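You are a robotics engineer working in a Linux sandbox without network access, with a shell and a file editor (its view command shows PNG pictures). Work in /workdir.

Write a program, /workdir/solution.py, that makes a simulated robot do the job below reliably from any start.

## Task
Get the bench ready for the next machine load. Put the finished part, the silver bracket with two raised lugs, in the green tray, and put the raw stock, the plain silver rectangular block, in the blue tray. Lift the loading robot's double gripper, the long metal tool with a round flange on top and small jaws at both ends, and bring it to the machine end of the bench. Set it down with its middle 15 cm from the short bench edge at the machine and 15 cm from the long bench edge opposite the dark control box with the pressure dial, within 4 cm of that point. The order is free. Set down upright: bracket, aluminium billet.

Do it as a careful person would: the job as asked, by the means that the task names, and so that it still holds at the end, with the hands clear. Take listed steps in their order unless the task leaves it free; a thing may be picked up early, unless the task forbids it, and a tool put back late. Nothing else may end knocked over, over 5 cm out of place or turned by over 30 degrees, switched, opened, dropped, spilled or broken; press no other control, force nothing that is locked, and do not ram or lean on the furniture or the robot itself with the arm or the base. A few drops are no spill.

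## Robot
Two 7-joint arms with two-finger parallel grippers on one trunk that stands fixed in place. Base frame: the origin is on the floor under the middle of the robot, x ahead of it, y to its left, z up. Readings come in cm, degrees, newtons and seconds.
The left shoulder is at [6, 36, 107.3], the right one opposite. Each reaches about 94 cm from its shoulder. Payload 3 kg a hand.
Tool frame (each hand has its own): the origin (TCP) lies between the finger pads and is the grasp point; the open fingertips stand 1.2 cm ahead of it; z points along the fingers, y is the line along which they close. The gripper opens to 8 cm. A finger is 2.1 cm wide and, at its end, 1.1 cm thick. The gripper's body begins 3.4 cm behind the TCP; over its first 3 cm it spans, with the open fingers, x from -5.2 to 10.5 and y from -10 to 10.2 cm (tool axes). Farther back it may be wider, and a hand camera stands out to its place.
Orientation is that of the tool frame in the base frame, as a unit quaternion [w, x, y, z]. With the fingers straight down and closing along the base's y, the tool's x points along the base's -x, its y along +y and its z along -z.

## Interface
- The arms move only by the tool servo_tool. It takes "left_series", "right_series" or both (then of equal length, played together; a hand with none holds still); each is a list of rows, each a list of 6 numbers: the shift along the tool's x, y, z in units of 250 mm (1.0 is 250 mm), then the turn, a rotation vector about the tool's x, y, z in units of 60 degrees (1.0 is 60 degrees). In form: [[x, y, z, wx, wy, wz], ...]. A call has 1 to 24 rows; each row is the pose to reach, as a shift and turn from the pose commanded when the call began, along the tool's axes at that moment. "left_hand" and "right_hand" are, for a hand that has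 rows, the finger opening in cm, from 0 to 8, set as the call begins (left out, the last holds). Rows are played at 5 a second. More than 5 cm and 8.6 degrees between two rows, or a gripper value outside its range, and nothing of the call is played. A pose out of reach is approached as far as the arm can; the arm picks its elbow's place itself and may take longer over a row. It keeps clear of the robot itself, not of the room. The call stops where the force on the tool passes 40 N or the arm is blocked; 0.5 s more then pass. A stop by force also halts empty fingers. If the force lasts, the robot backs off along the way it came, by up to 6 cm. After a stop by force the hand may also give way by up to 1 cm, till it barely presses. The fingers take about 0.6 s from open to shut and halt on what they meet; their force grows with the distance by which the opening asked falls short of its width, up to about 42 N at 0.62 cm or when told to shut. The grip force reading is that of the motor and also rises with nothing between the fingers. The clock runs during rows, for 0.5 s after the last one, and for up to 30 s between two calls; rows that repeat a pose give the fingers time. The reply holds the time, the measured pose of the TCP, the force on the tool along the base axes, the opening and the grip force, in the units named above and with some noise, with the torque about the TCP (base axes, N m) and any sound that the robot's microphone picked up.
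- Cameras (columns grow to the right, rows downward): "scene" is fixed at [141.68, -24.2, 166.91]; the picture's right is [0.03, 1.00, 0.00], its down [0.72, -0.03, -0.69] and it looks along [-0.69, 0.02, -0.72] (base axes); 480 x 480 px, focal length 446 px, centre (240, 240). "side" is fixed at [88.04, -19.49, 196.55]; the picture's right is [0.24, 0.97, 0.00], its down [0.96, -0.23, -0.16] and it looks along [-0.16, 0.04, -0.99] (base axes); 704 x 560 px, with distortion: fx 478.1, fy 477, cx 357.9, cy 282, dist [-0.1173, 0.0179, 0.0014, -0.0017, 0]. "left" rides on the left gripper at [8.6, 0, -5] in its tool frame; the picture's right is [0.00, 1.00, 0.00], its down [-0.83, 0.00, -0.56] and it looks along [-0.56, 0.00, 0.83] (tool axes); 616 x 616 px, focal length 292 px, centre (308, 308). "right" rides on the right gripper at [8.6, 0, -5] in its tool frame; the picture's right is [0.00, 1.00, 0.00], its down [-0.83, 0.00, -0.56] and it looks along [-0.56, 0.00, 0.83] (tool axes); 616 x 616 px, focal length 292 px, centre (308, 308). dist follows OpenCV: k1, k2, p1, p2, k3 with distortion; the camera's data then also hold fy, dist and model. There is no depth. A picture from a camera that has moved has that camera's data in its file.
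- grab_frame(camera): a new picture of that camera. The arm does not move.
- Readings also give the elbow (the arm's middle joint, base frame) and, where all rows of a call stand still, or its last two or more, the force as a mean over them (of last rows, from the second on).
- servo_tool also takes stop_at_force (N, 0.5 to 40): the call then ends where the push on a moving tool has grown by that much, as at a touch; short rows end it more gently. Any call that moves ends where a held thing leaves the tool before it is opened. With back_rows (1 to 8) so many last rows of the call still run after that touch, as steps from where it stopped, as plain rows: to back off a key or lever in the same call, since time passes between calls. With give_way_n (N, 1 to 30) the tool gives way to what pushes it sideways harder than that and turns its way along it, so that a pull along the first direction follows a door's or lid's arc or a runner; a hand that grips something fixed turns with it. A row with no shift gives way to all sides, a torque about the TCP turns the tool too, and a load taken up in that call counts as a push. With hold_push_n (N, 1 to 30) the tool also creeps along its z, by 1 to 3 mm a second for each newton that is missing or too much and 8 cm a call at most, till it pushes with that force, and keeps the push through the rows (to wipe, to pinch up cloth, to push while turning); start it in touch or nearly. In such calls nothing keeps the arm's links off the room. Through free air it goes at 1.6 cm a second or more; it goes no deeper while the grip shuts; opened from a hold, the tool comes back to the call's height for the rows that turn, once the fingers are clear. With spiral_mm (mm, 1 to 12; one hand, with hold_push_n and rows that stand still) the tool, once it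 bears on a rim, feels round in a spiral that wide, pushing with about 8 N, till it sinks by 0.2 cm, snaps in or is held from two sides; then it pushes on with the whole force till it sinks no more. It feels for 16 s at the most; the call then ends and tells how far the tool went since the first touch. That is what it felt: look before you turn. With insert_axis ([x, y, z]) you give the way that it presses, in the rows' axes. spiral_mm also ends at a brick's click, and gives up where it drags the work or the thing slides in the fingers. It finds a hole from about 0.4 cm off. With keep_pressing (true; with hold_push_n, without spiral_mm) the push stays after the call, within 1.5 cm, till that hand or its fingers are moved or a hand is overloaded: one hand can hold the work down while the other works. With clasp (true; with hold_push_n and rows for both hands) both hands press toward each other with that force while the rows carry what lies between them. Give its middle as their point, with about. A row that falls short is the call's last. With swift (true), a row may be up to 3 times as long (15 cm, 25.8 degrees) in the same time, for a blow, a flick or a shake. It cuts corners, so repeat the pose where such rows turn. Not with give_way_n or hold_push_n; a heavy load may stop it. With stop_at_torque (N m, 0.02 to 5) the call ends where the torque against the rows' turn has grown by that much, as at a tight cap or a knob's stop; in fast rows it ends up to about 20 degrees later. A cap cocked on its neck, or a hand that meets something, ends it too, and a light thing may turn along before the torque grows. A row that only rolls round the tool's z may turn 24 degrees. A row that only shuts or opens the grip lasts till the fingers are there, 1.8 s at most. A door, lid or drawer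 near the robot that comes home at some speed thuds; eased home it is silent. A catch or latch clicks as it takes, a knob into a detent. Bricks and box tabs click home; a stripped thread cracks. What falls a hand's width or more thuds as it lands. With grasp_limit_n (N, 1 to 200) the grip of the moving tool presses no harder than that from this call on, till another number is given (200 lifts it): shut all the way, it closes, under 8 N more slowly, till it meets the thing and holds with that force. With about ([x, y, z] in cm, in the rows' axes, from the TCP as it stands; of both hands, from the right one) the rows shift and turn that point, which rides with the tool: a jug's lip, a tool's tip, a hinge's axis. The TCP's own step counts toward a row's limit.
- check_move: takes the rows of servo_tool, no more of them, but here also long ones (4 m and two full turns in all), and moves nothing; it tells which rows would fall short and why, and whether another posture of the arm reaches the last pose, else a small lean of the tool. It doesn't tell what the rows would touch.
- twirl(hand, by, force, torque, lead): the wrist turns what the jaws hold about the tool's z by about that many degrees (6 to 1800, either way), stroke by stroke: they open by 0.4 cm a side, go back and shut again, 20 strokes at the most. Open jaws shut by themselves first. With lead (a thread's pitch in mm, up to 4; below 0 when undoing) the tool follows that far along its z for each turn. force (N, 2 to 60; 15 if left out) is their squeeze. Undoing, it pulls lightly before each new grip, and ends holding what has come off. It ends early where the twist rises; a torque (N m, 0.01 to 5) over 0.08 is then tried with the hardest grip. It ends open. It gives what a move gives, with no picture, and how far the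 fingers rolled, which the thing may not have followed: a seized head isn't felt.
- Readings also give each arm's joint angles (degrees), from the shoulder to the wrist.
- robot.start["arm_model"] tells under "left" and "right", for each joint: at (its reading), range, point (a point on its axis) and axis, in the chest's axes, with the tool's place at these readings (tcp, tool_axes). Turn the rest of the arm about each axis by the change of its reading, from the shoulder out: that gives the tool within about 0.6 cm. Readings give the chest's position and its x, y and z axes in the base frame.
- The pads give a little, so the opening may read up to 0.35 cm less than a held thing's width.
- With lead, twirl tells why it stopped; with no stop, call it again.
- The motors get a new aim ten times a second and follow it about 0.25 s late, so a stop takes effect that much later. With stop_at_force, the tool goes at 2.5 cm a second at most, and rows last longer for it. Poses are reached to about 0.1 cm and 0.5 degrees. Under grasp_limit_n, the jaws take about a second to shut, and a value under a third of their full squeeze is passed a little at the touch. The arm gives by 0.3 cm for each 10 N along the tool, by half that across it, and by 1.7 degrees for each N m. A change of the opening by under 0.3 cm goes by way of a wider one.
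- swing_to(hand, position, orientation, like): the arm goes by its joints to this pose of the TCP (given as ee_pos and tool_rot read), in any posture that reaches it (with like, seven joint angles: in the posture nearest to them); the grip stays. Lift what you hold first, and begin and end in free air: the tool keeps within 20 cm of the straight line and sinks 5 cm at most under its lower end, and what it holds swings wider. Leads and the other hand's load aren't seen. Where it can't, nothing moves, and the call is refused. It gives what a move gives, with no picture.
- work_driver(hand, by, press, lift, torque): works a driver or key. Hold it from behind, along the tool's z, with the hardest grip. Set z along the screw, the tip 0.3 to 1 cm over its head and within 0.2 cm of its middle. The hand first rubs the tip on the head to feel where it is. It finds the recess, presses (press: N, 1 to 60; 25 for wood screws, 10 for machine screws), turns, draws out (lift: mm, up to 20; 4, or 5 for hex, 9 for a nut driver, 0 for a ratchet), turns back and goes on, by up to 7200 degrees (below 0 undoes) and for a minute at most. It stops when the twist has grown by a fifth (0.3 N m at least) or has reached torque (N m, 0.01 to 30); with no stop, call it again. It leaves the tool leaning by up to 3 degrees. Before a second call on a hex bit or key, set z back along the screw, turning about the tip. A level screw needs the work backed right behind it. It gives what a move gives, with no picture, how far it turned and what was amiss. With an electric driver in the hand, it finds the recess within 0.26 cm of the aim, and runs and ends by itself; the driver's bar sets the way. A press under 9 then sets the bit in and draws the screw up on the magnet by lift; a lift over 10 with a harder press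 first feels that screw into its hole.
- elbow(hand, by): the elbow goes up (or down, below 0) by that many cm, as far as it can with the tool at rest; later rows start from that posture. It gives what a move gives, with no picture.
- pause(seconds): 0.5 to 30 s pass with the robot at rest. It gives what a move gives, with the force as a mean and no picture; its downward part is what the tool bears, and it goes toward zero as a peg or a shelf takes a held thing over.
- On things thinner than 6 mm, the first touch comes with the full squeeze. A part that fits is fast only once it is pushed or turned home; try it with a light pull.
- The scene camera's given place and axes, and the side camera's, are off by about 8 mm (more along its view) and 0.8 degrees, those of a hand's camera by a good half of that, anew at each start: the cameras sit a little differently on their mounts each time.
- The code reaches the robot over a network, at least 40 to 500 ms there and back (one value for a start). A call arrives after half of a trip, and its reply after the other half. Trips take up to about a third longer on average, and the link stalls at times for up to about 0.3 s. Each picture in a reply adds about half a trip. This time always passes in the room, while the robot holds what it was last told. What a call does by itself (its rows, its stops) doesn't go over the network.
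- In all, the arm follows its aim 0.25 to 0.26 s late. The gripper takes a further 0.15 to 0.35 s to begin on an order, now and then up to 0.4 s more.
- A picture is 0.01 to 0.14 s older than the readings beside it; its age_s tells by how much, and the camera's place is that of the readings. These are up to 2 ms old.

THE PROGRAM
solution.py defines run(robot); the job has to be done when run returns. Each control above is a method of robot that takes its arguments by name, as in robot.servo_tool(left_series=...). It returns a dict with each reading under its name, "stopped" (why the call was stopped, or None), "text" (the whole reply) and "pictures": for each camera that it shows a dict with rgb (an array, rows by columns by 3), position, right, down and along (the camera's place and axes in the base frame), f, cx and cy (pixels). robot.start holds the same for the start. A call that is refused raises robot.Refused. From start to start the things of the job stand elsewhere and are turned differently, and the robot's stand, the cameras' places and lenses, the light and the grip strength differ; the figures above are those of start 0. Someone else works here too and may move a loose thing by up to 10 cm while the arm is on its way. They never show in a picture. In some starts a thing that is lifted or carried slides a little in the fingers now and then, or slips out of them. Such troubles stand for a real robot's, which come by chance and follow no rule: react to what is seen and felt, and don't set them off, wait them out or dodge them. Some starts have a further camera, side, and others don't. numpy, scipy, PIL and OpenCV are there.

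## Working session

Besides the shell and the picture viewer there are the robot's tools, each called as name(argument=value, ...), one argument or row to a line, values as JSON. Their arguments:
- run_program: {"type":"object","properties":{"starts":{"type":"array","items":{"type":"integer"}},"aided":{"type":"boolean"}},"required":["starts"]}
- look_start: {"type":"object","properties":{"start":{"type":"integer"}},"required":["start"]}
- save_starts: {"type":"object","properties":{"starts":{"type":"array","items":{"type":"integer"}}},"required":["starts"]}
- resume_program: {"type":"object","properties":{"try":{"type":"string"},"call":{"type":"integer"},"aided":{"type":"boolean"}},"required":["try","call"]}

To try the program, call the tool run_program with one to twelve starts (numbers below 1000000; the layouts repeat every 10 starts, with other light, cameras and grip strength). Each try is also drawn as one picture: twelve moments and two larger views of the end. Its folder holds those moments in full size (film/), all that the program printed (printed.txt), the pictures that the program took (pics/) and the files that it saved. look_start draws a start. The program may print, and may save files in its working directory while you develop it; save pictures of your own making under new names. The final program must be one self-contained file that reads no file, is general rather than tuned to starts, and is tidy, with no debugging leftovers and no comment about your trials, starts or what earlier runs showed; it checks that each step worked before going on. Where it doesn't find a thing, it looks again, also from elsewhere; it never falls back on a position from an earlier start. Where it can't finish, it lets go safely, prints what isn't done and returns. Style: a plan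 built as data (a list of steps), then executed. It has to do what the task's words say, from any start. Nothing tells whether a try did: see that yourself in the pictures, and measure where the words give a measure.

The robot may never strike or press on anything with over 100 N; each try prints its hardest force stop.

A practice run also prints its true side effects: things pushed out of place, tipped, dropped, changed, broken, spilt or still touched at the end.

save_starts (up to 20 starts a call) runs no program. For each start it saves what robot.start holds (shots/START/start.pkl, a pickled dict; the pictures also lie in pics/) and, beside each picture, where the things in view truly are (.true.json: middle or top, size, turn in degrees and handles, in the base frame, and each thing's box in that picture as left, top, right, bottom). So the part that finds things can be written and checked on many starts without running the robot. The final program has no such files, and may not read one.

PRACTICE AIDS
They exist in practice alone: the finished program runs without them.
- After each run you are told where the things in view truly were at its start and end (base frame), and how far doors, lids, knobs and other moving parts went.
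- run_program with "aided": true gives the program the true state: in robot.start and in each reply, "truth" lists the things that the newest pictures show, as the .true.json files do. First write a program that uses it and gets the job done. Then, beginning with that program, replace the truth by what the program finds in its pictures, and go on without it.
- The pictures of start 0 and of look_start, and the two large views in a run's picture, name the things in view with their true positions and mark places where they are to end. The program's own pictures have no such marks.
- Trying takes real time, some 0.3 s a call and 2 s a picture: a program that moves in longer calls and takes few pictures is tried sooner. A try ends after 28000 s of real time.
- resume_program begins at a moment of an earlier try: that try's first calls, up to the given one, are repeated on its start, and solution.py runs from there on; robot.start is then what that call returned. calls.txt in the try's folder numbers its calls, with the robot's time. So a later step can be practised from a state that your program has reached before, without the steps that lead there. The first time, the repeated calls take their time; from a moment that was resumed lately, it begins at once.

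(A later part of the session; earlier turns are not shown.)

run_program(
  starts=[33,34,32,36],
  aided=true,
)

```text
start 33: the program ran to its end; ended at 1365 s after 565 calls; force stops 0; side effects: billet tipped; picture: runs/012_start33/film.png
truly, at the start (base frame, cm): clamped bracket middle [57.8, 6.4, 86.8], turned 45.0 degrees; out tray top [90.0, -17.0, 85.4], turned 180.0 degrees; aluminium billet middle [75.6, -3.7, 87.0], turned 164.0 degrees; tray top [92.7, -45.6, 85.4], turned 13.0 degrees; double gripper middle [72.3, -24.6, 87.3], turned -86.0 degrees; loading bench top top [89.0, -5.0, 85.0], turned -180.0 degrees; chip brush middle [85.5, 6.2, 85.8], turned -90.0 degrees; sponge middle [92.5, 13.0, 86.6]; second gripper left jaw middle [73.0, -34.2, 86.3], slid to 0.0 (shut 0.0, open 0.5); first gripper left jaw middle [71.5, -15.1, 86.3], slid to 0.0 (shut 0.0, open 0.5); first gripper right jaw middle [74.4, -14.8, 86.3], slid to 0.0 (shut 0.0, open 0.5); second gripper right jaw middle [75.9, -33.9, 86.3], slid to 0.0 (shut 0.0, open 0.5); cleaning cloth middle [90.3, 30.3, 85.1]
truly, at the end (base frame, cm): clamped bracket middle [89.0, -21.0, 87.2], turned 83.0 degrees; out tray top [90.0, -17.0, 85.4], turned -180.0 degrees; aluminium billet middle [65.9, -59.9, 86.1], turned 168.0 degrees; tray top [93.2, -45.7, 85.4], turned 13.0 degrees; double gripper middle [72.3, -24.6, 87.3], turned -86.0 degrees; loading bench top top [89.0, -5.0, 85.0], turned -180.0 degrees; second gripper left jaw middle [73.0, -34.2, 86.3], slid to 0.0 (shut 0.0, open 0.5)
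truly, parts that move: second gripper left jaw slides from 0 (shut) to 5 (open) mm: 0 at the start, 0 to 0 on the way, 0 at the end; first gripper left jaw slides from 0 (shut) to 5 (open) mm: 0 at the start, 0 to 0 on the way, 0 at the end; first gripper right jaw slides from 0 (shut) to 5 (open) mm: 0 at the start, 0 to 0 on the way, 0 at the end; second gripper right jaw slides from 0 (shut) to 5 (open) mm: 0 at the start, 0 to 0 on the way, 0 at the end; gauge lift lever turns from 0 (shut) to 55 (open) degrees: -0 at the start, -0 to -0 on the way, -0 at the end; load tilt button slides from 0 (shut) to 4 (open) mm: -0 at the start, -0 to -0 on the way, -0 at the end; air valve turns from 0 (shut) to 90 (open) degrees: 90 at the start, 90 to 90 on the way, 90 at the end; clamp lever turns from 0 (shut) to 60 (open) degrees: 60 at the start, 60 to 60 on the way, 60 at the end
bracket: it is not where it was; looking again | bracket: tipped on purpose at 0.8/3; looking again | bracket: stopped in row 7 (left hand): the held thing left the tool; t | bracket: stopped in row 7 (right hand): the held thing left the tool;  | billet: tipped on purpose at 4.0/4; looking again | billet: stopped in row 14 (right hand): the held thing left the tool;  | billet: stopped in row 6 (right hand): the held thing left the tool; t | billet: stopped in row 1 (right hand): the held thing left the tool; t | billet: stopped in row 7 (right hand): the held thing left the tool; t | NOT DONE

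start 34: the program ran to its end; ended at 355 s after 121 calls; force stops 0; side effects: bracket tipped; picture: runs/012_start34/film.png
truly, at the start (base frame, cm): clamped bracket middle [62.7, 4.2, 86.8], turned 8.0 degrees; out tray top [86.3, -26.4, 85.4], turned -103.0 degrees; aluminium billet middle [68.4, -23.1, 87.0], turned -17.0 degrees; tray top [87.2, -54.4, 85.4], turned 91.0 degrees; double gripper middle [57.5, -18.2, 87.3], turned -105.0 degrees; loading bench top top [84.0, -5.0, 85.0], turned -180.0 degrees; first gripper left jaw middle [60.0, -9.0, 86.3], slid to 0.0 (shut 0.0, open 0.5); first gripper right jaw middle [62.8, -9.7, 86.3], slid to 0.0 (shut 0.0, open 0.5); second gripper left jaw middle [55.0, -27.5, 86.3], slid to 0.0 (shut 0.0, open 0.5); second gripper right jaw middle [57.8, -28.2, 86.3], slid to 0.0 (shut 0.0, open 0.5); chip brush middle [80.5, 6.2, 85.8], turned -90.0 degrees
truly, at the end (base frame, cm): clamped bracket middle [80.2, -27.3, 86.4], turned -170.0 degrees; out tray top [86.3, -26.4, 85.4], turned -103.0 degrees; aluminium billet middle [85.1, -54.3, 87.4], turned -16.0 degrees; tray top [87.2, -54.4, 85.4], turned 92.0 degrees; double gripper middle [57.5, -18.2, 87.3], turned -105.0 degrees; loading bench top top [84.0, -5.0, 85.0], turned -180.0 degrees; second gripper left jaw middle [55.0, -27.5, 86.3], slid to 0.0 (shut 0.0, open 0.5); second gripper right jaw middle [57.8, -28.2, 86.3], slid to 0.0 (shut 0.0, open 0.5)
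truly, parts that move: first gripper left jaw slides from 0 (shut) to 5 (open) mm: 0 at the start, 0 to 0 on the way, 0 at the end; first gripper right jaw slides from 0 (shut) to 5 (open) mm: 0 at the start, 0 to 0 on the way, 0 at the end; second gripper left jaw slides from 0 (shut) to 5 (open) mm: 0 at the start, 0 to 0 on the way, 0 at the end; second gripper right jaw slides from 0 (shut) to 5 (open) mm: 0 at the start, 0 to 0 on the way, 0 at the end; gauge lift lever turns from 0 (shut) to 55 (open) degrees: -0 at the start, -0 to -0 on the way, -0 at the end; gauge plunger slides from 0 (shut) to 25 (open) mm: -0 at the start, -0 to -0 on the way, -0 at the end; load tilt button slides from 0 (shut) to 4 (open) mm: -0 at the start, -0 to -0 on the way, -0 at the end; level button slides from 0 (shut) to 4 (open) mm: -0 at the start, -0 to -0 on the way, -0 at the end
bracket: tipped on purpose at 3.0/3; looking again | bracket: no way to move it was found | NOT DONE: bring the bracket to its place | billet: it is not where it was; looking again | billet: tipped on purpose at 1.5/3; looking again | bracket: no way to move it was found | NOT DONE: see the bracket at its place

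start 32: the program ran to its end; ended at 536 s after 200 calls; force stops 0; side effects: none; picture: runs/012_start32/film.png
truly, at the start (base frame, cm): clamped bracket middle [73.5, 0.0, 86.8], turned -134.0 degrees; out tray top [82.4, -17.1, 85.4], turned 102.0 degrees; aluminium billet middle [53.3, -7.7, 87.0], turned -9.0 degrees; tray top [91.9, -48.3, 85.4], turned -129.0 degrees; double gripper middle [56.2, -40.2, 87.3], turned -117.0 degrees; loading bench top top [84.0, -5.0, 85.0], turned -180.0 degrees; second gripper left jaw middle [51.9, -48.8, 86.3], slid to 0.0 (shut 0.0, open 0.5); second gripper right jaw middle [54.5, -50.1, 86.3], slid to 0.0 (shut 0.0, open 0.5); first gripper left jaw middle [60.5, -31.7, 86.3], slid to 0.0 (shut 0.0, open 0.5); first gripper right jaw middle [63.1, -33.0, 86.3], slid to 0.0 (shut 0.0, open 0.5); spray bottle trigger middle [86.7, 60.5, 107.5], turned to -0.0 degrees (shut 0.0, open 20.0); spray bottle middle [83.0, 60.5, 98.5], turned -180.0 degrees
truly, at the end (base frame, cm): clamped bracket middle [81.7, -17.5, 87.2], turned -65.0 degrees; out tray top [82.6, -17.1, 85.4], turned 103.0 degrees; aluminium billet middle [88.9, -47.2, 87.4], turned -38.0 degrees; tray top [91.9, -48.3, 85.4], turned -129.0 degrees; double gripper middle [56.2, -40.2, 87.3], turned -117.0 degrees; loading bench top top [84.0, -5.0, 85.0], turned -180.0 degrees; second gripper left jaw middle [51.9, -48.8, 86.3], slid to 0.0 (shut 0.0, open 0.5); second gripper right jaw middle [54.5, -50.1, 86.3], slid to 0.0 (shut 0.0, open 0.5); first gripper left jaw middle [60.5, -31.7, 86.3], slid to 0.0 (shut 0.0, open 0.5); first gripper right jaw middle [63.1, -33.0, 86.3], slid to 0.0 (shut 0.0, open 0.5)
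truly, parts that move: second gripper left jaw slides from 0 (shut) to 5 (open) mm: 0 at the start, 0 to 0 on the way, 0 at the end; second gripper right jaw slides from 0 (shut) to 5 (open) mm: 0 at the start, 0 to 0 on the way, 0 at the end; first gripper left jaw slides from 0 (shut) to 5 (open) mm: 0 at the start, 0 to 0 on the way, 0 at the end; first gripper right jaw slides from 0 (shut) to 5 (open) mm: 0 at the start, 0 to 0 on the way, 0 at the end; spray bottle trigger turns from 0 (shut) to 20 (open) degrees: -0 at the start, -0 to -0 on the way, -0 at the end; gauge lift lever turns from 0 (shut) to 55 (open) degrees: -0 at the start, -0 to -0 on the way, -0 at the end; gauge plunger slides from 0 (shut) to 25 (open) mm: -0 at the start, -0 to -0 on the way, -0 at the end; air valve turns from 0 (shut) to 90 (open) degrees: 90 at the start, 90 to 90 on the way, 90 at the end
bracket: it is not where it was; looking again | bracket: tipped on purpose at 1.0/2; looking again | billet: tipped on purpose at 2.0/4; looking again

start 36: the program ran to its end; ended at 429 s after 147 calls; force stops 0; side effects: none; picture: runs/012_start36/film.png
truly, at the start (base frame, cm): clamped bracket middle [58.5, 28.6, 86.8], turned -68.0 degrees; out tray top [93.2, -17.4, 85.4], turned 107.0 degrees; aluminium billet middle [66.3, 23.0, 87.0], turned -5.0 degrees; tray top [87.2, -49.7, 85.4], turned -121.0 degrees; double gripper middle [65.6, -8.2, 87.3], turned -123.0 degrees; loading bench top top [84.0, 0.0, 85.0], turned -180.0 degrees; second gripper left jaw middle [60.4, -16.3, 86.3], slid to 0.0 (shut 0.0, open 0.5); second gripper right jaw middle [62.9, -17.9, 86.3], slid to 0.0 (shut 0.0, open 0.5); first gripper left jaw middle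 [70.7, -0.1, 86.3], slid to 0.0 (shut 0.0, open 0.5); first gripper right jaw middle [73.2, -1.7, 86.3], slid to 0.0 (shut 0.0, open 0.5); chip brush middle [80.5, 11.2, 85.8], turned -90.0 degrees
truly, at the end (base frame, cm): clamped bracket middle [89.8, -16.2, 87.2], turned -81.0 degrees; out tray top [93.2, -17.4, 85.4], turned 107.0 degrees; aluminium billet middle [86.6, -49.2, 87.4], turned -16.0 degrees; tray top [87.2, -49.7, 85.4], turned -121.0 degrees; double gripper middle [65.6, -8.2, 87.3], turned -123.0 degrees; loading bench top top [84.0, 0.0, 85.0], turned -180.0 degrees
truly, parts that move: second gripper left jaw slides from 0 (shut) to 5 (open) mm: 0 at the start, 0 to 0 on the way, 0 at the end; second gripper right jaw slides from 0 (shut) to 5 (open) mm: 0 at the start, 0 to 0 on the way, 0 at the end; first gripper left jaw slides from 0 (shut) to 5 (open) mm: 0 at the start, 0 to 0 on the way, 0 at the end; first gripper right jaw slides from 0 (shut) to 5 (open) mm: 0 at the start, 0 to 0 on the way, 0 at the end; gauge lift lever turns from 0 (shut) to 55 (open) degrees: -0 at the start, -0 to -0 on the way, -0 at the end; air valve turns from 0 (shut) to 90 (open) degrees: 90 at the start, 90 to 90 on the way, 90 at the end; load tilt button slides from 0 (shut) to 4 (open) mm: -0 at the start, -0 to -0 on the way, -0 at the end; level button slides from 0 (shut) to 4 (open) mm: -0 at the start, -0 to -0 on the way, -0 at the end
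bracket: stopped in row 1 (right hand): the held thing left the tool;  | bracket: it is not where it was; looking again | billet: stopped in row 1 (right hand): the held thing left the tool; t | billet: stopped in row 13 (right hand): the held thing left the tool;
```

```bash
cd /workdir; ls; ls runs | tail -20; ls dev; cat build.sh; wc -l dev/p*.py
```

```text
a.txt
b.txt
build.sh
dev
m_hand.png
m_scene.png
m_side.png
mont.py
mont2.py
pics
runs
shots
solution.py
start0
tab.py
v.png
007_start34
008_start35
008_start36
008_start37
008_start38
008_start39
008_start40
008_start41
008_start42
009_start35
010_start30
010_start39
011_start31
011_start33
011_start35
011_start37
012_start32
012_start33
012_start34
012_start36
base.py
cal0.py
debug.py
ed.py
look1.py
mount20.pkl
mount21.pkl
mount22.pkl
mount23.pkl
mount24.pkl
mount25.pkl
mount26.pkl
mount27.pkl
mount28.pkl
mount29.pkl
p1_geometry.py
p2_shapes.py
p3_vision.py
p4_arm.py
p5_plan.py
p6_job.py
t1.py
t2.py
t3.py
t4.py
t5.py
t6.py
t7.py
tipper.py
tools.py
cd /workdir; cat dev/p[1-6]_*.py > solution.py; if [ "$1" = debug ]; then cat dev/debug.py >> solution.py; fi; python3 -c "import ast;ast.parse(open('solution.py').read())"; wc -l solution.py
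   65 dev/p1_geometry.py
  124 dev/p2_shapes.py
  336 dev/p3_vision.py
  183 dev/p4_arm.py
  235 dev/p5_plan.py
  370 dev/p6_job.py
 1313 total
```

```bash
cd /workdir; cat dev/p1_geometry.py dev/p2_shapes.py dev/p3_vision.py
```

```text
"""Ready the loading bench: the double gripper to the machine end, two parts into their trays.

The things are found by fitting box models of them to the edges in the hand cameras' pictures.
Lengths are in cm and angles in degrees, in the robot's base frame unless said otherwise.
"""
import itertools
from contextlib import suppress
from dataclasses import dataclass, replace
from functools import cached_property, lru_cache

import cv2
import numpy as np
from scipy.optimize import least_squares
from scipy.spatial.transform import Rotation

UP = np.array([0.0, 0.0, 1.0])
WORKSPACE = ((30.0, 115.0), (-90.0, 75.0))
TILE = 6.0
MOUNT_STIFFNESS = 5.0
CAMERA, CAMERA_AXIS = np.array([8.6, 0, -5]), np.array([-0.563, 0, 0.826])
SAFE_HEIGHT = 12.0
LIFT = 5.0
CARRY_STEP = 1.5
STOPPING_WAY = 6.0
RELEASE = 2.2
ATTEMPTS = 12


# ---------------------------------------------------------------- geometry

def turn(axis, angle):
    """The matrix of a turn about the x, y or z axis (0, 1, 2)."""
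    c, s = np.cos(np.radians(angle)), np.sin(np.radians(angle))
    a, b = (axis + 1) % 3, (axis + 2) % 3
    matrix = np.eye(3)
    matrix[a, a], matrix[a, b], matrix[b, a], matrix[b, b] = c, -s, s, c
    return matrix


def heading(vector):
    return np.degrees(np.arctan2(vector[1], vector[0]))


def wrap(angle, period=360):
    return (angle + period / 2) % period - period / 2


def unit(vectors):
    return vectors / (np.linalg.norm(vectors, axis=-1, keepdims=True) + 1e-9)


def box(x, y, z):
    """A box from its three spans; a single number is a size centred on zero."""
    return np.array([(-s / 2, s / 2) if np.isscalar(s) else sorted(s) for s in (x, y, z)]).T


def corners(solid):
    return np.array(list(itertools.product(*solid.T)))


def grid(xs, ys, z=0.0):
    """Points of a level grid, indexed [x, y]."""
    return np.stack(np.broadcast_arrays(np.asarray(xs)[:, None], np.asarray(ys), z), -1)


# ---------------------------------------------------------------- what the things look like

@dataclass(frozen=True)
class Grip:
    """The fingers close along this axis of a thing, on this width.

    They aim at this height of the thing; if it stands, their tips stay this far above its foot.
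    """
    axis: int
    width: float
    height: float
    tips: float = 0.0
    cost: float = 0.0


class Shape:
    """A thing as boxes: x along its length, z up, the origin in the middle of its foot.

    Marks are further edge points and extras further solids that show no straight edges.
    Falls are the turns (axis, angle) that lead from upright to its other stances.
    Sure is the agreement with the pictures above which the thing counts as seen.
    """

    def __init__(self, name, boxes, spacing, marks=(), extras=(), grips=(), falls=(),
                 sure=0.42, outline_only=False, colour=None):
        self.name, self.spacing, self.grips, self.sure = name, spacing, grips, sure
        self.outline_only, self.colour = outline_only, colour
        self.boxes = np.reshape(boxes, (-1, 2, 3))
        self.solids = list(boxes) + list(extras)
        self.hull = np.vstack([corners(solid) for solid in self.solids])
        self.stances = [np.eye(3)] + [turn(*fall) for fall in falls]
        samples = [sample for solid in boxes for sample in self._edges(solid, spacing)] + list(marks)
        self.points, self.tangents, *self.faces = np.array(samples, float).transpose(1, 0, 2)

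    @staticmethod
    def _edges(solid, spacing):
        """Points along a box's edges, each with its direction and its two faces' normals."""
        axes = np.eye(3)
        for along, i, j in itertools.product(range(3), (0, 1), (0, 1)):
            a, b = (along + 1) % 3, (along + 2) % 3
            stops = np.linspace(*solid[:, along], int(np.ptp(solid[:, along]) / spacing) + 1)
            for stop in (stops[1:] + stops[:-1]) / 2:
                point = axes[along] * stop + axes[a] * solid[i, a] + axes[b] * solid[j, b]
                yield point, axes[along], axes[a] * (2 * i - 1), axes[b] * (2 * j - 1)

    def showing(self, eye):
        """Which edge points an eye sees."""
        rays = eye - self.points
        first, second = ((rays * face).sum(1) > 0 for face in self.faces)
        if self.outline_only:
            return first ^ second
        walls = self.boxes + np.array([[0.03], [-0.03]])
        hits = (walls[:, :, None] - self.points) / (rays + 1e-9)
        enter, leave = hits.min(1).max(-1), hits.max(1).min(-1)
        return (first | second) & ~((enter < leave) & (leave > 0)).any(0)


@dataclass(frozen=True)
class Pose:
    """A thing at rest on a level floor, in one of its stances (0 is upright)."""
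    shape: Shape
    x: float
    y: float
    yaw: float
    floor: float
    stance: int = 0
    score: float = 0.0

    @property
    def xy(self):
        return np.array([self.x, self.y])

    @cached_property
    def axes(self):
        return turn(2, self.yaw) @ self.shape.stances[self.stance]

    @cached_property
    def origin(self):
        hull = self.shape.hull @ self.axes.T
        middle = self.axes[:, 2] * self.shape.hull[:, 2].max() / 2
        return np.array([self.x - middle[0], self.y - middle[1], self.floor - hull[:, 2].min()])

    def to_base(self, points):
        return points @ self.axes.T + self.origin

    def to_own(self, points):
        return (points - self.origin) @ self.axes

    def nudged(self, x=0.0, y=0.0, yaw=0.0, floor=0.0):
        return replace(self, x=self.x + x, y=self.y + y, yaw=self.yaw + yaw,
                       floor=self.floor + floor)


BILLET = Shape(
    "billet", [box(5.0, 2.2, (0, 4.0))], spacing=0.4,
    grips=(Grip(1, 2.2, 2.8, 1.3), Grip(0, 5.0, 2.8, 1.3, cost=2), Grip(2, 4.0, 2.0)),
    falls=((0, 90), (1, 90)))
BRACKET = Shape(
    "bracket",
    [box(6.6, 2.4, (0, 0.6)), box(5.6, 0.8, (0.6, 2.95))]
    + [box((1.9 * end, 2.9 * end), 1.4, (3.2, 3.6)) for end in (-1, 1)], spacing=0.4,
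    grips=(Grip(1, 0.8, 2.8, 1.0), Grip(0, 5.8, 2.8, 1.7, cost=6), Grip(2, 3.1, 1.5)),
    falls=((0, 99.5),))
DOUBLE_GRIPPER = Shape(
    "double gripper",
    [box(11.5, 6.2, (2.6, 3.5))]
    + [box((2.4 * end, 7.8 * end), 4.2, (0, 2.6)) for end in (-1, 1)]
    + [box((9.1 * end, 11.0 * end), (0.95 * side, 1.8 * side), (0.7, 1.9))
       for end in (-1, 1) for side in (-1, 1)],
    spacing=0.7, extras=[box(13.0, 12.0, (0, 2.6)), box(4, 4, (3.5, 4.6))],
    marks=[(turn(2, angle) @ (radius, 0, 4.6), turn(2, angle)[:, 1], UP, UP)
           for radius, step in ((2.0, 20), (1.05, 40)) for angle in range(0, 360, step)],
    grips=(Grip(1, 6.2, 3.0, 2.2),), sure=0.27)
TRAY = box(16.4, 19.4, (0, 2.35))
TRAY_INSIDE = box(15.8, 18.8, (0, 0.4))
GREEN_TRAY = Shape("green tray", [TRAY], spacing=0.8, sure=0.55, outline_only=True, colour="green")
BLUE_TRAY = Shape("blue tray", [TRAY], spacing=0.8, sure=0.55, outline_only=True, colour="blue")
BENCH_CORNER = Shape(
    "bench corner", [], spacing=1.5, extras=[box(0, 0, 0)], outline_only=True,
    marks=[((0, y, 0), (0, 1, 0), UP, (-1, 0, 0)) for y in np.arange(1, 120, 1.5)]
    + [((x, 0, 0), (1, 0, 0), UP, (0, -1, 0)) for x in np.arange(1, 40, 1.5)])
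TRAYS, THINGS = (GREEN_TRAY, BLUE_TRAY), (DOUBLE_GRIPPER, BILLET, BRACKET)


# ---------------------------------------------------------------- pictures

WRIST = box(9, 9, (-27, -12))


def hand_solids(gap):
    """The hand in its tool frame: body, mounting block and camera, then the fingers."""
    half = gap / 2
    return [box(4.8, 20.4, (-8, -3.4)), box((-5.2, -2.4), 4, (-8, -3.4)),
            box((6.8, 10.5), 4.4, (-8, -3.8))] + [
        box(width, (side * (half + inner), side * (half + outer)), span) for side in (-1, 1)
        for width, inner, outer, span in ((2.1, 0, 1.1, (-0.4, 1.2)), (2.4, 0.2, 1.9, (-1.8, -0.4)),
                                          (2.8, 0.8, 2.6, (-3.4, -1.8)))]


class View:
    """One picture, with its edges and the correction of its camera's mount."""

    BINS = 12

    def __init__(self, picture, mount, hidden=()):
        self.rgb, self.mount = np.asarray(picture["rgb"]), mount
        self.given_axes = np.array([picture["right"], picture["down"], picture["along"]]).T
        self.given_eye = np.array(picture["position"], float)
        self.focus = np.array([picture["f"], picture.get("fy", picture["f"])])
        self.centre = np.array([picture["cx"], picture["cy"]]) - 0.5
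        if np.any(picture.get("dist")):
            lens = np.vstack([np.c_[np.diag(self.focus), self.centre], UP])
            self.rgb = cv2.undistort(self.rgb, lens, np.array(picture["dist"], float))
        blocked = np.zeros(self.rgb.shape[:2], np.uint8)
        for points in hidden:
            cv2.fillConvexPoly(blocked, self.outline(points), 1)
        blocked = cv2.dilate(blocked, np.ones((3, 3)), iterations=14 * bool(len(hidden)))
        self.clear = np.pad(blocked[2:-2, 2:-2] == 0, 2)

    @property
    def eye(self):
        return self.given_eye + self.given_axes @ self.mount[:3]

    def project(self, points):
        x, y, z = np.radians(self.mount[3:])
        local = (points - self.eye) @ (self.given_axes @ [[1, -z, y], [z, 1, -x], [-y, x, 1]])
        return local[..., :2] / np.maximum(local[..., 2:], 0.3) * self.focus + self.centre

    def outline(self, points):
        return cv2.convexHull(np.round(self.project(points)).astype(np.int32))

    def pixel(self, points):
        """Row and column of each point; those out of view fall on the picture's border."""
        uv = np.clip(self.project(points) + 0.5, 0, np.array(self.clear.shape[::-1]) - 1).astype(int)
        return uv[..., 1], uv[..., 0]

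    def normals(self, points, tangents):
        along = unit(self.project(points + 0.1 * tangents) - self.project(points))
        return along[..., ::-1] * (1, -1)

    def pixel_size(self, point):
        return np.linalg.norm(point - self.eye) / self.focus[0]

    def edges_of(self, pose):
        """The edge points of a thing's model that this view should show, in the thing's frame."""
        shape = pose.shape
        shown = shape.showing(pose.to_own(self.eye)) & self.clear[self.pixel(pose.to_base(shape.points))]
        points = shape.points[shown]
        return points, self.normals(pose.to_base(points), shape.tangents[shown] @ pose.axes.T)

    @cached_property
    def tints(self):
        """What kind of surface each pixel shows."""
        hue, saturation, value = cv2.split(cv2.cvtColor(cv2.blur(self.rgb, (3, 3)), cv2.COLOR_RGB2HSV))
        vivid, grey = (saturation > 75) & (value > 30), (saturation < 60) & (value > 75)
        green, blue = vivid & (hue > 45) & (hue < 88), vivid & (hue > 98) & (hue < 125)
        edges = np.zeros(grey.shape, np.uint8)
        edges[tuple(self.edgels[0].T[::-1])] = 255
        smooth = cv2.blur(edges, (9, 9)) < 15
        edgy = (cv2.blur(edges, (21, 21)) > 10) & (cv2.blur(grey * np.uint8(255), (21, 21)) > 60)
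        return {"green": green, "blue": blue, "saturation": saturation, "edgy": edgy,
                "bare": smooth & grey, "plain": smooth & grey | green | blue}

    @cached_property
    def slopes(self):
        """The brightness gradient at sharp edges; that of soft shadows is left out."""
        light = np.log(cv2.cvtColor(self.rgb, cv2.COLOR_RGB2GRAY).astype(np.float32) + 40)
        fine, broad = (np.dstack([cv2.Sobel(cv2.GaussianBlur(light, (0, 0), blur), -1, *order) / 8
                                  for order in ((1, 0), (0, 1))]) for blur in (0.8, 3.5))
        normal, size = unit(fine), np.linalg.norm(fine, axis=2)
        sharp = np.clip(size - np.maximum((broad * normal).sum(2), 0), 0, None)
        noise = max(np.percentile(size[self.clear], 20), 0.0013)
        return (normal * (sharp * self.clear / noise)[..., None]).astype(np.float32)

    def cross_sections(self, points, normals, reach):
        """How strong an edge that runs the model's way is, at steps across each model edge."""
        steps = np.arange(-reach, reach + 0.1, 0.5)
        along = normals[:, ::-1] * (1, -1)
        uv = self.project(points)[:, None] + normals[:, None] * steps[:, None]
        slopes = np.mean([cv2.remap(self.slopes, (uv + shift * along[:, None]).astype(np.float32),
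                                    None, cv2.INTER_LINEAR) for shift in (-1.5, 0, 1.5)], 0)
        across, aslant = (abs((slopes * way[:, None]).sum(2)) for way in (normals, along))
        strength = np.clip(across - 1.5 * aslant, 0, None)
        peak = (strength[:, 1:-1] >= strength[:, :-2]) & (strength[:, 1:-1] > strength[:, 2:])
        return steps[1:-1], strength[:, 1:-1] * peak

    @cached_property
    def edgels(self):
        size = np.linalg.norm(self.slopes, axis=2)
        steep = cv2.split((self.slopes * 30).clip(-20000, 20000).astype(np.int16))
        ridges = cv2.Canny(*steep, 90, 180, L2gradient=True) > 0
        rows, columns = np.nonzero(ridges & (size > 0.15 * cv2.dilate(size, np.ones((11, 11)))))
        return np.c_[columns, rows], self.slopes[rows, columns]

    def bin_of(self, normals):
        return np.round(heading(np.moveaxis(normals, -1, 0)) * self.BINS / 180).astype(int) % self.BINS

    def nearness(self, floor):
        """Per edge direction: how much nearer each pixel is to an edge than its surroundings."""
        if not hasattr(self, "_nearness"):
            spread = 0.3 * self.focus[0] / max(1.1 * (self.eye[2] - floor), 12)
            uv, normals = self.edgels
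            layers = []
            for k in range(self.BINS):
                u, v = uv[abs(wrap(heading(normals.T) - k * 180 / self.BINS, 180)) < 15].astype(int).T
                empty = np.ones(self.clear.shape, np.uint8)
                empty[v, u] = 0
                near = np.exp(-0.5 * (cv2.distanceTransform(empty, cv2.DIST_L2, 3).clip(0, 40) / spread) ** 2)
                layers.append((near - cv2.blur(near, (int(10 * spread) | 1,) * 2)) * self.clear)
            self._nearness = np.array(layers, np.float16)
        return self._nearness


# ---------------------------------------------------------------- fitting models to pictures

def pull(pose, view, reach):
    """Model points, the edge pixels near them and the normals along which they should meet."""
    points, normals = view.edges_of(pose)
    if len(points) < 8:
        return points[:0], normals[:0], normals[:0]
    steps, strength = view.cross_sections(pose.to_base(points), normals, reach)
    offsets = steps[(strength * np.exp(-1.5 * (steps / reach) ** 2)).argmax(1)]
    targets = view.project(pose.to_base(points)) + normals * offsets[:, None]
    good = strength.max(1) > 4
    return points[good], targets[good], normals[good]


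def align(sightings, reaches, mounts=()):
    """Fit each (pose, views) to the edges; given the cameras' mounts, fit them and the floor too."""
    shared = 6 * len(mounts) + 1 if len(mounts) else 0
    pairs = [(k, view) for k, (_, views) in enumerate(sightings) for view in views]

    def apply(values):
        for k, mount in enumerate(mounts):
            mount[:] = values[1 + 6 * k:7 + 6 * k]
        return [pose.nudged(*shift, values[0] if shared else 0.0)
                for (pose, _), shift in zip(sightings, values[shared:].reshape(-1, 3))]

    def residuals(values):
        poses = apply(values)
        errors = np.concatenate([((view.project(poses[k].to_base(points)) - targets) * normals).sum(1)
                                 for (k, view), (points, targets, normals) in zip(pairs, pulls)])
        damped = np.sign(errors) * reach / 3 * np.sqrt(np.log1p((errors * 3 / reach) ** 2))
        return np.concatenate([damped, MOUNT_STIFFNESS * values[1:shared], 0.1 * values])

    values = np.concatenate([np.zeros(min(shared, 1)), *mounts, np.zeros(3 * len(sightings))])
    for reach in reaches:
        poses = apply(values)
        pulls = [pull(poses[k], view, reach) for k, view in pairs]
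        values = least_squares(residuals, values, max_nfev=4).x
    return apply(values)


def fitted(pose, views, slack=0.6):
    """The pose moved onto the edges that lie within so many cm of it, with its agreement."""
    first = min(slack / min(view.pixel_size(pose.origin) for view in views), 16)
    pose, = align([(pose, views)], [reach for reach in (first, first / 1.7) if reach > 6] + [5, 3])
    return replace(pose, score=agreement(pose, views))


def agreement(pose, views):
    """How far the model's edges lie on edges in the pictures, and explain the edges there."""
    shape = pose.shape
    found, expected, explained, present = 0.0, 0.1 * len(shape.points), 0.0, 1.0
    for view in views:
        points, normals = view.edges_of(pose)
        if len(points) < 8:
            continue
        points, size = pose.to_base(points), view.pixel_size(pose.origin)
        weight, slack = min(0.12 / size, 1.0) ** 2, 0.8 + 0.08 / size
        steps, strength = view.cross_sections(points, normals, slack + 1)
        found += weight * sureness(strength[:, abs(steps) <= slack].max(1), 4).sum()
        expected += weight * len(points)
        area, drawn = np.zeros((2,) + view.clear.shape, np.uint8)
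        cv2.fillConvexPoly(area, view.outline(pose.to_base(shape.points)), 1)
        along = normals[:, ::-1] * (1, -1) * shape.spacing / size / 2
        strokes = view.project(points)[:, None] + np.stack([along, -along], 1)
        cv2.polylines(drawn, np.round(strokes).astype(np.int32), False, 1, int(2 * slack))
        (columns, rows), slopes = view.edgels[0].T, np.linalg.norm(view.edgels[1], axis=1)
        within = cv2.dilate(area, np.ones((7, 7)))[rows, columns] * sureness(slopes, 12) * size
        explained += weight * within @ drawn[rows, columns]
        present += weight * within.sum()
    return found / expected * (1.0 if shape.outline_only else np.sqrt(explained / present))


def sureness(strength, half):
    return strength ** 2 / (strength ** 2 + half ** 2)


def alike(a, b, distance, angle):
    return (a.stance == b.stance and np.linalg.norm(a.xy - b.xy) < distance
            and abs(wrap(a.yaw - b.yaw, 180)) < angle)


def best_few(poses, count, distance, angle):
    """The best-scoring poses that differ from each other."""
    kept = []
    for pose in sorted(poses, key=lambda pose: -pose.score):
        if len(kept) < count and not any(alike(pose, other, distance, angle) for other in kept):
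            kept.append(pose)
    return kept


def tint_map(views, tint, points):
    """The tint of each point as a mean over the views that show it, and their number."""
    looks = [(view.tints[tint][at] * view.clear[at], view.clear[at])
             for view in views for at in [view.pixel(points)]]
    tinted, seen = np.sum(looks, 0, dtype=np.float32)
    return tinted / np.maximum(seen, 1), seen


def workspace(cell, height):
    return grid(*(np.arange(*span, cell) for span in WORKSPACE), height)


def bench_height(views):
    """Roughly the bench's height: the level at which the views agree on the coloured things."""
    def accord(height):
        votes = np.array([np.prod(tint_map(views, tint, workspace(1.0, height)), 0)
                          for tint in ("green", "blue")])
        return (votes * (votes - 1)).sum() / (votes.sum() + 1)
    return max(np.arange(65.0, 105.0), key=accord) - 1.5


def find_tray(shape, views, floor):
    """The most deeply coloured tray-sized patch of the tray's hue with none of that around it."""
    points, offsets = workspace(0.5, floor + TRAY[1, 2]), grid(*[np.arange(-16, 16.1, 0.5)] * 2)
    tinted, seen = tint_map(views, shape.colour, points)
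    depth = cv2.blur(tint_map(views, "saturation", points)[0] ** 2 * tinted, (41, 41))
    evidence = np.where(seen > 0, 2 * tinted - 1, 0)
    candidates = []
    for yaw in range(0, 180, 6):
        beyond = (abs(offsets @ turn(2, yaw)) - TRAY[1])[..., :2].max(-1)
        inside, around = beyond < 0, (beyond > 0.6) & (beyond < 2.2)
        score = (cv2.filter2D(evidence, -1, inside / inside.sum(), borderType=cv2.BORDER_CONSTANT)
                 - cv2.filter2D(tinted ** 4, -1, 2 * around / around.sum()))
        at = np.unravel_index((score * depth).argmax(), score.shape)
        candidates.append((score[at] * depth[at], Pose(shape, *points[at][:2], yaw, floor, score=score[at])))
    _, best = max(candidates, key=lambda candidate: candidate[0])
    return best if best.score > 0.3 else None


def find_corner(views, floor, inside):
    """The bench's corner at the machine end, found outward from a point on the bench."""
    def border(start, along, span, outward):
        steps = np.arange(0, 70, 0.25)
        points = start + steps[:, None, None] * outward + np.arange(*span, 2)[:, None] * along
        support, seen = np.zeros((2,) + points.shape[:2])
        for view in views:
            at = view.pixel(points)
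            support += view.nearness(floor)[(view.bin_of(view.normals(points, along)), *at)]
            seen += view.clear[at]
        line = support.sum(1) / (seen.sum(1) + 0.5 * points.shape[1])
        bare = tint_map(views, "bare", points)[0].mean(1)
        scores = [line[k] * bare[k - 16:k - 4].mean() - 0.5 * line[max(k - 40, 0):k - 4].max()
                  for k in range(16, len(steps))]
        return max(scores), start + steps[16 + np.argmax(scores)] * outward

    start = np.array([*inside, floor])
    long_score, on_edge, yaw = max(
        ((*border(start, turn(2, yaw)[:, 1], (-10, 60), -turn(2, yaw)[:, 0]), yaw)
         for yaw in np.arange(-12.0, 12.1)), key=lambda trial: trial[0])
    axes = turn(2, yaw)
    short_score, corner = border(on_edge, axes[:, 0], (1, 40), -axes[:, 1])
    score = min(long_score, short_score)
    return Pose(BENCH_CORNER, *corner[:2], yaw, floor, score=score) if score > 0.1 else None


def search(shape, views, tiles, stances):
    """The best pose of a metal thing for each stance and yaw in each tile (x, y, floor)."""
    step = 0.6 if shape is DOUBLE_GRIPPER else 0.4
    shifts = grid(*[np.arange(step - TILE, TILE, 2 * step) / 2] * 2)
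    candidates = []
    for tile, stance in itertools.product(np.array(tiles), stances):
        nearest = sorted((view for view in views if view.clear[view.pixel(tile)]),
                         key=lambda view: view.pixel_size(tile))[:3]
        period = 180 if stance == 0 or shape is BILLET else 360
        for yaw in range(0, period, 6 if shape is DOUBLE_GRIPPER else 12):
            pose = Pose(shape, *tile[:2], yaw, tile[2], stance)
            total, count = np.zeros(shifts.shape[:2]), 0.2 * len(shape.points)
            for view in nearest:
                points, normals = view.edges_of(pose)
                at = view.pixel(pose.to_base(points) + shifts[:, :, None])
                near = view.nearness(tile[2])[(view.bin_of(normals), *at)].sum(-1, dtype=float)
                total += (near + cv2.dilate(near, np.ones((3, 3)))) / 2
                count += len(points)
            x, y, _ = shifts.reshape(-1, 3)[total.argmax()]
            candidates.append(replace(pose.nudged(x, y), score=total.max() / count))
    return candidates


def loneliness(pose, views):
    """1 for a thing with a plain floor all around it, less amid other things."""
    hull = pose.shape.hull @ pose.shape.stances[pose.stance].T
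    radii = np.ptp(hull, axis=0) / 2 + 3.0
    ring = np.array([turn(2, angle)[:, 0] * radii for angle in range(0, 360, 10)])
    plain, _ = tint_map(views, "plain", ring @ turn(2, pose.yaw).T + (*pose.xy, pose.floor))
    return 0.4 + 0.6 * (plain > 0.3).mean()


def fallen_from(before, pose):
    """Tell a plain block's top by how far it has rolled from where it stood."""
    if before.stance:
        toward_top = before.axes[:2, 2]
    else:
        across = before.axes[:2, 2 - pose.stance]
        rolled = across @ (pose.xy - before.xy)
        toward_top = across * rolled * (1 if abs(rolled) < 2.4 * (3.1, 4.5)[pose.stance - 1] else -1)
    return pose.nudged(yaw=180 * (pose.axes[:2, 2] @ toward_top < 0))


def busy_tiles(views, floor, least):
    """Middles of the tiles in which most views show so many cm² of something grey with edges."""
    points = workspace(1.0, floor + 2)
    busy, seen = tint_map(views, "edgy", points)
    marks = points[(busy > 0.6) & (seen >= min(2, len(views)))][:, :2]
    tiles, counts = np.unique(np.round(marks / TILE) * TILE, axis=0, return_counts=True)
    return tiles[counts >= least]
```

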